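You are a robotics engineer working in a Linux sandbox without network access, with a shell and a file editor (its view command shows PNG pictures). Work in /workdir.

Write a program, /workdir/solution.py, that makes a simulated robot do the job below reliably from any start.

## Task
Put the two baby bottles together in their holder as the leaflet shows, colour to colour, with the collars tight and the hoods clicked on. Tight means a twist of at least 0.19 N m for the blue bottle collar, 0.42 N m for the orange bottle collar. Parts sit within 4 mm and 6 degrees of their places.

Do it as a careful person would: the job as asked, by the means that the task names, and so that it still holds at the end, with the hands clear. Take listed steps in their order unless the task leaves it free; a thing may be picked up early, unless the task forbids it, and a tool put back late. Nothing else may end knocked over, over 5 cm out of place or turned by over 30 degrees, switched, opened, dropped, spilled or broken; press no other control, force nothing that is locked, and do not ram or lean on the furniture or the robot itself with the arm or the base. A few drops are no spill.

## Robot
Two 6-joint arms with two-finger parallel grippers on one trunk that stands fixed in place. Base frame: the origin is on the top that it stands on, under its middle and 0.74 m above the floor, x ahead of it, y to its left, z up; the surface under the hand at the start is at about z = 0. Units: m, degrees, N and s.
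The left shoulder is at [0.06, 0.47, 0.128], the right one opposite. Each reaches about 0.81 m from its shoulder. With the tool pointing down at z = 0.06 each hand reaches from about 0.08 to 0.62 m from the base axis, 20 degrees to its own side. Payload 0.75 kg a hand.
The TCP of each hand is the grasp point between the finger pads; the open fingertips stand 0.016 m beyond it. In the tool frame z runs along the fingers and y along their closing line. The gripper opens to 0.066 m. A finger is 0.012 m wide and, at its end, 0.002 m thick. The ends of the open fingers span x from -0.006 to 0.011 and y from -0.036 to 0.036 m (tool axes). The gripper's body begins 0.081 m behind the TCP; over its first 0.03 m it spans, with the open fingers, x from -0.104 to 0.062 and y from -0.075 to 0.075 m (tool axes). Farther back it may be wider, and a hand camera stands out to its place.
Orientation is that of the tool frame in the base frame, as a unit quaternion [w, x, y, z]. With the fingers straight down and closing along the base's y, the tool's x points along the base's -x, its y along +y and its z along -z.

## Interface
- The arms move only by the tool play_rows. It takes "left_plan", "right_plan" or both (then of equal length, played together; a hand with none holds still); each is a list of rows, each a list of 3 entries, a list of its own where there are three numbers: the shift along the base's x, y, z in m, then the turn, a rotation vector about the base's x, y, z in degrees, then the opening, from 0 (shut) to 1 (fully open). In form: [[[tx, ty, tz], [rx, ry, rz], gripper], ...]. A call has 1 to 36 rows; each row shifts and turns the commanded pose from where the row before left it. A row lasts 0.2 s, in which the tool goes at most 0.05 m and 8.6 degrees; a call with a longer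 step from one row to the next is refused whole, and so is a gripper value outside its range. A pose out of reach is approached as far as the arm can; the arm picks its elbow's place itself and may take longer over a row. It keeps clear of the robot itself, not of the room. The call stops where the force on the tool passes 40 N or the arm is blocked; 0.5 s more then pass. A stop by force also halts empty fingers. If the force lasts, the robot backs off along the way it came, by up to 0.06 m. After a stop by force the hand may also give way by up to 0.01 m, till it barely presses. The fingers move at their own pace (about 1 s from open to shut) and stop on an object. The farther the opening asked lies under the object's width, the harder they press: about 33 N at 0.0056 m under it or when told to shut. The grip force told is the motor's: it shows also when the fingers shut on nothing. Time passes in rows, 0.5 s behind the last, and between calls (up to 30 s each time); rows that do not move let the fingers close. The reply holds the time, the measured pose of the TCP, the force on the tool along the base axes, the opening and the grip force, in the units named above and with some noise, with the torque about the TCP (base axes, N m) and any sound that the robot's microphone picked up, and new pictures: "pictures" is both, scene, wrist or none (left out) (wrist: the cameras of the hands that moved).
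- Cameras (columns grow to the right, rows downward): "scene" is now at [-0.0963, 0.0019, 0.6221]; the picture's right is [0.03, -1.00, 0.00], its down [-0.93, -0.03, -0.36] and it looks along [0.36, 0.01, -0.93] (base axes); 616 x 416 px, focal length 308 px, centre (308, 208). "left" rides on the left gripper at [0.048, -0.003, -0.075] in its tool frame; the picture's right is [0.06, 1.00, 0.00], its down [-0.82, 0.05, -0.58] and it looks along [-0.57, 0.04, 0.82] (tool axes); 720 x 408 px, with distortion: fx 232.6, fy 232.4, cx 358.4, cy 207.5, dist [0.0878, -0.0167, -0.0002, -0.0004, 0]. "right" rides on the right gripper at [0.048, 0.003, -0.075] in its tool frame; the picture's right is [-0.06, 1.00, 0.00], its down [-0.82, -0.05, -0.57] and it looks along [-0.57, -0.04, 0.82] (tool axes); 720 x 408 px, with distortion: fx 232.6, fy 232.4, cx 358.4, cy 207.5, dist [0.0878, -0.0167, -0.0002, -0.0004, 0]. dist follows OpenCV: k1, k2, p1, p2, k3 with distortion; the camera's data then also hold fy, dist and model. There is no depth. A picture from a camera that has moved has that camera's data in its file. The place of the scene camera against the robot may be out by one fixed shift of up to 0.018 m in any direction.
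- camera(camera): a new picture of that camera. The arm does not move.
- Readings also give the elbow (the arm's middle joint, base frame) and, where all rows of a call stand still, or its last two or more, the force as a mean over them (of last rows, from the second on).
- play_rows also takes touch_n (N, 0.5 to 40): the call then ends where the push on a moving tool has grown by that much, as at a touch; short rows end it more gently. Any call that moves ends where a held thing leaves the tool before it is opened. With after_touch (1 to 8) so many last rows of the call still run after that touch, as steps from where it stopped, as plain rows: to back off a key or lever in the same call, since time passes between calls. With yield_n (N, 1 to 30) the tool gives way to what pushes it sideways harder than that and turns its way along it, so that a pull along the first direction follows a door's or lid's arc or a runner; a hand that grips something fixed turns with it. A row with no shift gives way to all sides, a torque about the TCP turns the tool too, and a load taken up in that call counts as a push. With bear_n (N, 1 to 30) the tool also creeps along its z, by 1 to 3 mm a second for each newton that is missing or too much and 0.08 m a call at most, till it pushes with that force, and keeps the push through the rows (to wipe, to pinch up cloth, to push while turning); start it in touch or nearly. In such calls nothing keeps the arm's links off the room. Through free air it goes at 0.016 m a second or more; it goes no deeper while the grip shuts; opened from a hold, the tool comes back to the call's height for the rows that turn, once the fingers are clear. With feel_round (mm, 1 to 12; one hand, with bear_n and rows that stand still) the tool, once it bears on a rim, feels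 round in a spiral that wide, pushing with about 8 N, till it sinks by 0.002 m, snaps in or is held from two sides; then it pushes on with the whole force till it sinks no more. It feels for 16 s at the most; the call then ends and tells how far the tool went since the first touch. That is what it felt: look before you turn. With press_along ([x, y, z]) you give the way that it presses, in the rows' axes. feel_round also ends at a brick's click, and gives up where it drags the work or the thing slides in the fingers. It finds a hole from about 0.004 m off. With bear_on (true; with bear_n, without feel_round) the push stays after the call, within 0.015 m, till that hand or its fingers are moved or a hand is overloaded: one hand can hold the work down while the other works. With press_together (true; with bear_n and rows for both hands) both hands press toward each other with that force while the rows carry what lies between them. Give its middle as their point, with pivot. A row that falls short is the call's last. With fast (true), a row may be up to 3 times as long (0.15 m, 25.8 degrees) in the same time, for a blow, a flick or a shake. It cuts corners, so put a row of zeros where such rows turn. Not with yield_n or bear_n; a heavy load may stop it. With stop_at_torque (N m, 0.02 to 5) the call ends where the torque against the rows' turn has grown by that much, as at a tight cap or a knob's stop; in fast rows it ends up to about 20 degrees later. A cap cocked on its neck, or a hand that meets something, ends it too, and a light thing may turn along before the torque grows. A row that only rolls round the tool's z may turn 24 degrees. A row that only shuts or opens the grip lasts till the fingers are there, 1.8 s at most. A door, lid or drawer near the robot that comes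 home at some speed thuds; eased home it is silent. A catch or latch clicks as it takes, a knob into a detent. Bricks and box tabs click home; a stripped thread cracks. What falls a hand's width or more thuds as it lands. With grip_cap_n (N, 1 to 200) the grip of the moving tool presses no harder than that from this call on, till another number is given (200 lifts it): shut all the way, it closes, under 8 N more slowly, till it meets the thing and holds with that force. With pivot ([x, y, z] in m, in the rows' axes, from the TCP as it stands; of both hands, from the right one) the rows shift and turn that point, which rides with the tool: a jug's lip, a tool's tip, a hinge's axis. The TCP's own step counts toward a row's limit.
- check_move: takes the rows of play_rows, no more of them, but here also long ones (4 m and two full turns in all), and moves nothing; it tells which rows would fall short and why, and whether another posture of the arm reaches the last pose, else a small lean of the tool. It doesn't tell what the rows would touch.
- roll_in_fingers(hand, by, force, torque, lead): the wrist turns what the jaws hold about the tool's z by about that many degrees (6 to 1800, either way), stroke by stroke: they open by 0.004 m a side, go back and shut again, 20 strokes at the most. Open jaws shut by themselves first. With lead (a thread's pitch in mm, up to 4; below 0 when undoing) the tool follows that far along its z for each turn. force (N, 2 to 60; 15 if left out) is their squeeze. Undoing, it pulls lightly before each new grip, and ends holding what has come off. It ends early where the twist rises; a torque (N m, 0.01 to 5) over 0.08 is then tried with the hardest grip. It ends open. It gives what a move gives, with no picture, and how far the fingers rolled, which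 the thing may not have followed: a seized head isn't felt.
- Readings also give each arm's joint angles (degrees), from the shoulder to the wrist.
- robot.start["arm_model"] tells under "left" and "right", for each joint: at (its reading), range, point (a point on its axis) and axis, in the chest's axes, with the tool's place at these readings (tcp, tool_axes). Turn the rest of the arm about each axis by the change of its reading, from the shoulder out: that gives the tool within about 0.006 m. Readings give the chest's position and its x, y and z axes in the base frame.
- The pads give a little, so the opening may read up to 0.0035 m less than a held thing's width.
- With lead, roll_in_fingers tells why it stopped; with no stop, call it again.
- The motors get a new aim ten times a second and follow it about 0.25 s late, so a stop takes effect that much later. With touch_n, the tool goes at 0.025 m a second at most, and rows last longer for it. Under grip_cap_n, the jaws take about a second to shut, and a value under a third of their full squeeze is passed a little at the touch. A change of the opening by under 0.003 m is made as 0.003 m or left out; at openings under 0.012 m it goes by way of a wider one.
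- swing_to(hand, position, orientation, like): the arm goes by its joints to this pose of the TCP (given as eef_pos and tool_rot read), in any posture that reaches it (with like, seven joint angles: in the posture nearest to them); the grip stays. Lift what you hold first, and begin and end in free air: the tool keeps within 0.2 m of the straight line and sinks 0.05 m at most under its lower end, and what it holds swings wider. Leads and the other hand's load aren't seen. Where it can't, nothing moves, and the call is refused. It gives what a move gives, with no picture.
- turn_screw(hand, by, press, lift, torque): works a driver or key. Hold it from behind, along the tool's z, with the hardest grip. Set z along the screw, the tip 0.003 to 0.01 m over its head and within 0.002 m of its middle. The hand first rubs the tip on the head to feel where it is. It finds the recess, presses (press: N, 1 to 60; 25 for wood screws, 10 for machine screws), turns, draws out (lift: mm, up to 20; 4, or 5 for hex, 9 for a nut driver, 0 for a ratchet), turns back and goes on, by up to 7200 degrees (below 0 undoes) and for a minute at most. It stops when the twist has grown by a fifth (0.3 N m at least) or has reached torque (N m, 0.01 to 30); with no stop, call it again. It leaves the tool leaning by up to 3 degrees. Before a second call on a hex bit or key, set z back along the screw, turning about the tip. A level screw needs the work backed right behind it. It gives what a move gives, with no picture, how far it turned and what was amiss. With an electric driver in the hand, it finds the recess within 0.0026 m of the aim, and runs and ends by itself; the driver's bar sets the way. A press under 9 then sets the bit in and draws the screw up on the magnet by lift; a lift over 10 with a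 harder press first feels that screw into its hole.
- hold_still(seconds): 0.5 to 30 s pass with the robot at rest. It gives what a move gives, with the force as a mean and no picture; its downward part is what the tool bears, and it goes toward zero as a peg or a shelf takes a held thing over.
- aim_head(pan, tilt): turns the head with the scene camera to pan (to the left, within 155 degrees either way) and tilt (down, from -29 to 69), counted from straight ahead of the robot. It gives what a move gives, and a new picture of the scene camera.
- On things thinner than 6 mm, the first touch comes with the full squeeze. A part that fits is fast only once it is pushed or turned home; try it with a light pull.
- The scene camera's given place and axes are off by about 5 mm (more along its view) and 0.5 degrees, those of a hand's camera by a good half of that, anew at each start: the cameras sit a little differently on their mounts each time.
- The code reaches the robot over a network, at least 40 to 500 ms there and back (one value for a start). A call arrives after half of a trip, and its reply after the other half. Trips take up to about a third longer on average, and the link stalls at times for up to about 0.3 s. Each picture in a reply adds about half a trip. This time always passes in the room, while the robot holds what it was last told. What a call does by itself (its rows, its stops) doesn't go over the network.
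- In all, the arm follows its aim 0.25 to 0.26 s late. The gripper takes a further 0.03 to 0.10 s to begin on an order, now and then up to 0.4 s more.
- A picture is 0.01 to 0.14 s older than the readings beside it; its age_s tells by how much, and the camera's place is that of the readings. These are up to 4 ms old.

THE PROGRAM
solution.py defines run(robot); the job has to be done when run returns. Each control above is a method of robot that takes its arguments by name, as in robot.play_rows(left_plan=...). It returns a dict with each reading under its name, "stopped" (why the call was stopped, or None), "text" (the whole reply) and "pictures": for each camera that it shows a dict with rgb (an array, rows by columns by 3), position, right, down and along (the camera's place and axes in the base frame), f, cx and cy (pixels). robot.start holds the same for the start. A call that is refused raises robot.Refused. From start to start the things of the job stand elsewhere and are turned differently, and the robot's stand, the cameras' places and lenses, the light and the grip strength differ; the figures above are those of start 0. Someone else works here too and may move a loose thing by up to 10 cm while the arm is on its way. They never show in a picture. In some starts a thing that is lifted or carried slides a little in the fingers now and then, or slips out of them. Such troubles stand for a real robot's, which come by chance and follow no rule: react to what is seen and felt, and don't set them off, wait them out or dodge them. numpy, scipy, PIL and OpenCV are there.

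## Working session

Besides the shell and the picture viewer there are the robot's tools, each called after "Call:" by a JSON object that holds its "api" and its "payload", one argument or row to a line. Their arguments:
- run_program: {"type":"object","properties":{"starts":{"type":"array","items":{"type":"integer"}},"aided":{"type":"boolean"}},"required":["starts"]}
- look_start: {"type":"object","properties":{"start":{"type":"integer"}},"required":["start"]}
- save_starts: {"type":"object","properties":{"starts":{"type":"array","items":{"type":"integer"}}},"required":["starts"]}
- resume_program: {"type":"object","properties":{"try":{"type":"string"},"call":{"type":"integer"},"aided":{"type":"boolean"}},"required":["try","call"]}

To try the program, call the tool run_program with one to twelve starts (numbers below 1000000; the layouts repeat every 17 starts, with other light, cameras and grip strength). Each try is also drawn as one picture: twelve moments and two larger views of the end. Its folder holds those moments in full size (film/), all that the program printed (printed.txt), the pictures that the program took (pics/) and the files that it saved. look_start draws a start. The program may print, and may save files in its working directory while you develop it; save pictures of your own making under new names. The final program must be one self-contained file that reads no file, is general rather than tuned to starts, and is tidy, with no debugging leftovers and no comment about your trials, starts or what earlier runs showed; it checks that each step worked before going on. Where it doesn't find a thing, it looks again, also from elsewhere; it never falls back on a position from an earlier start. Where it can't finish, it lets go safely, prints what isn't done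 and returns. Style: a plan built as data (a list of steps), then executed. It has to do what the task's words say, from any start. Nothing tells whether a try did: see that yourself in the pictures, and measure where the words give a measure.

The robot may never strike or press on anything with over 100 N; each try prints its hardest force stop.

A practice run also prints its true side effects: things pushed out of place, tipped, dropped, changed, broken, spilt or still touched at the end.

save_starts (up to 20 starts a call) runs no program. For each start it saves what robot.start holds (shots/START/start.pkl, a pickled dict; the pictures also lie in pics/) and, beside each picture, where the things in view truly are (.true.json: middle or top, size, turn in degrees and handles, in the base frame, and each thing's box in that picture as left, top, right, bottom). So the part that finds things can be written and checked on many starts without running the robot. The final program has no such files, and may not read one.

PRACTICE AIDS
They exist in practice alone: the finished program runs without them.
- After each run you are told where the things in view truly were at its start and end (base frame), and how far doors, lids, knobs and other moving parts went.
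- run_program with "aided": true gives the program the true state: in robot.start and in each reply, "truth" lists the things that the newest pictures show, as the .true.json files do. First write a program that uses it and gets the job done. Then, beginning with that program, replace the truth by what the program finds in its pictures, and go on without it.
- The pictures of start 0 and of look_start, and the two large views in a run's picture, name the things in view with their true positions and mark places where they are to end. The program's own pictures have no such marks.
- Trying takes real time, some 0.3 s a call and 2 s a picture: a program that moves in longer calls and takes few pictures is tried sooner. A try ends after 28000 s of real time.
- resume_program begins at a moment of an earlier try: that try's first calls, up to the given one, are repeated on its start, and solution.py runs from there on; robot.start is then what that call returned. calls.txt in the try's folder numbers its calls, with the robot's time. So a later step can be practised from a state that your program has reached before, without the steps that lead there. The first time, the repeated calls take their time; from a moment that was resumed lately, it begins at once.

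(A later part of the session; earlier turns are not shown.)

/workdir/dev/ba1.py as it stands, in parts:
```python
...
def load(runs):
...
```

View /workdir/tmp/m.png

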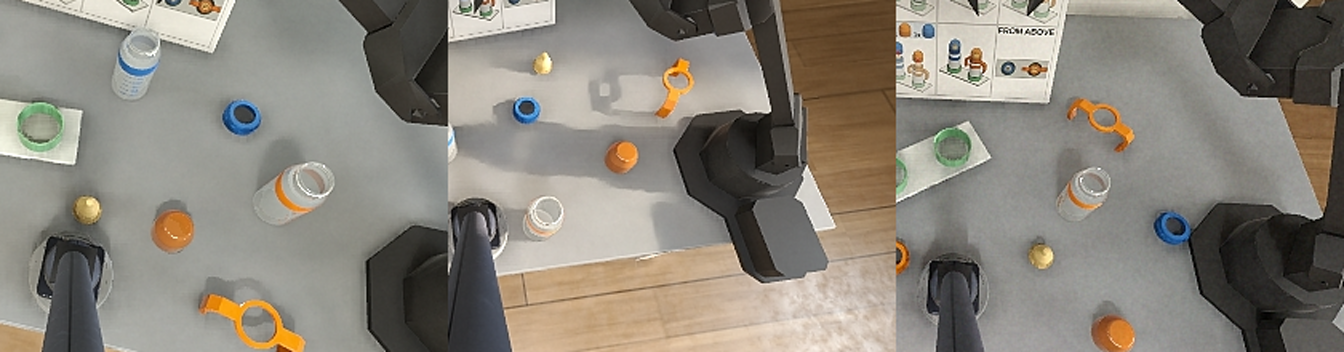

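```bash
cd /workdir; export OMP_NUM_THREADS=1 OPENBLAS_NUM_THREADS=1; cat > dev/col2.py <<'EOF'
import pickle,glob,json,cv2,numpy as np
rows={}
for s in range(37):
    r=pickle.load(open(f'shots/{s}/start.pkl','rb')); rgb=r['pictures']['scene']['rgb'].astype(np.float32)
    some=rgb[::4,::4].reshape(-1,3); grey=some[(some.mean(1)>70)&(np.ptp(some,axis=1)<.25*some.max(1))]; rgb=rgb/np.median(grey/grey.mean(1,keepdims=True),0)
    hsv=cv2.cvtColor(cv2.GaussianBlur(rgb,(0,0),.7),cv2.COLOR_RGB2HSV)
    d=json.load(open(glob.glob(f'shots/{s}/**/*scene.true.json',recursive=True)[0])); d=d if isinstance(d,list) else d.get('things',d)
    for t in d:
        k=t['name']
        if not('orange' in k or 'teat' in k): continue
        l,tp,rr,b=[int(v) for v in t['box']]; p=hsv[max(tp,0):b,max(l,0):rr].reshape(-1,3); p=p[(p[:,0]<70)]
        if len(p)<10: continue
        p=p[p[:,1]>0.75*np.percentile(p[:,1],97)]
        rows.setdefault(k,[]).append((s,*np.median(p,0)))
for k,v in rows.items():
    v=np.array(v); v=v[np.argsort(v[:,1]-30*v[:,2])]; print(k,[ (int(a),int(h),round(float(s),2),int(x)) for a,h,s,x in np.r_[v[:4],v[-5:]]]); v=v[np.argsort(v[:,1])]; print('    by hue',[ (int(a),int(h),round(float(s),2),int(x)) for a,h,s,x in np.r_[v[:2],v[-4:]]])
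EOF
python3 dev/col2.py
```

```text
bottle teat [(23, 39, 0.51, 189), (4, 38, 0.46, 140), (36, 39, 0.47, 165), (29, 39, 0.49, 166), (26, 41, 0.38, 189), (14, 39, 0.28, 162), (3, 43, 0.39, 216), (3, 43, 0.39, 213), (31, 41, 0.27, 167)]
    by hue [(4, 38, 0.46, 140), (33, 39, 0.46, 195), (6, 42, 0.45, 175), (26, 42, 0.42, 196), (3, 43, 0.39, 216), (3, 43, 0.39, 213)]
orange baby bottle [(29, 28, 0.86, 180), (35, 27, 0.74, 183), (11, 28, 0.76, 181), (32, 30, 0.81, 186), (27, 28, 0.63, 175), (3, 29, 0.58, 204), (8, 26, 0.48, 223), (9, 22, 0.33, 171), (26, 24, 0.24, 200)]
    by hue [(36, 18, 0.39, 167), (25, 21, 0.45, 182), (15, 30, 0.81, 180), (34, 30, 0.78, 186), (18, 30, 0.75, 188), (28, 30, 0.76, 211)]
orange handle ring [(6, 26, 0.82, 172), (35, 28, 0.86, 183), (22, 29, 0.87, 166), (31, 27, 0.79, 149), (27, 30, 0.75, 199), (3, 33, 0.85, 224), (4, 34, 0.86, 245), (21, 36, 0.87, 237), (26, 33, 0.78, 228)]
    by hue [(6, 26, 0.82, 172), (31, 27, 0.79, 149), (3, 33, 0.85, 224), (7, 34, 0.89, 223), (4, 34, 0.86, 245), (21, 36, 0.87, 237)]
orange bottle collar [(36, 26, 0.86, 149), (6, 26, 0.86, 156), (20, 26, 0.84, 172), (35, 26, 0.83, 148), (14, 29, 0.81, 169), (21, 30, 0.83, 198), (9, 29, 0.8, 177), (27, 30, 0.79, 178), (26, 30, 0.77, 187)]
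    by hue [(36, 26, 0.86, 149), (35, 26, 0.83, 148), (0, 30, 0.87, 172), (26, 30, 0.77, 187), (21, 30, 0.83, 198), (16, 30, 0.85, 193)]
orange bottle hood [(33, 23, 0.74, 160), (35, 23, 0.72, 153), (36, 24, 0.75, 168), (14, 23, 0.72, 142), (27, 27, 0.73, 193), (3, 28, 0.74, 194), (21, 27, 0.72, 192), (34, 28, 0.74, 197), (26, 28, 0.68, 199)]
    by hue [(35, 23, 0.72, 153), (11, 23, 0.7, 158), (21, 27, 0.72, 192), (3, 28, 0.74, 194), (26, 28, 0.68, 199), (34, 28, 0.74, 197)]
```

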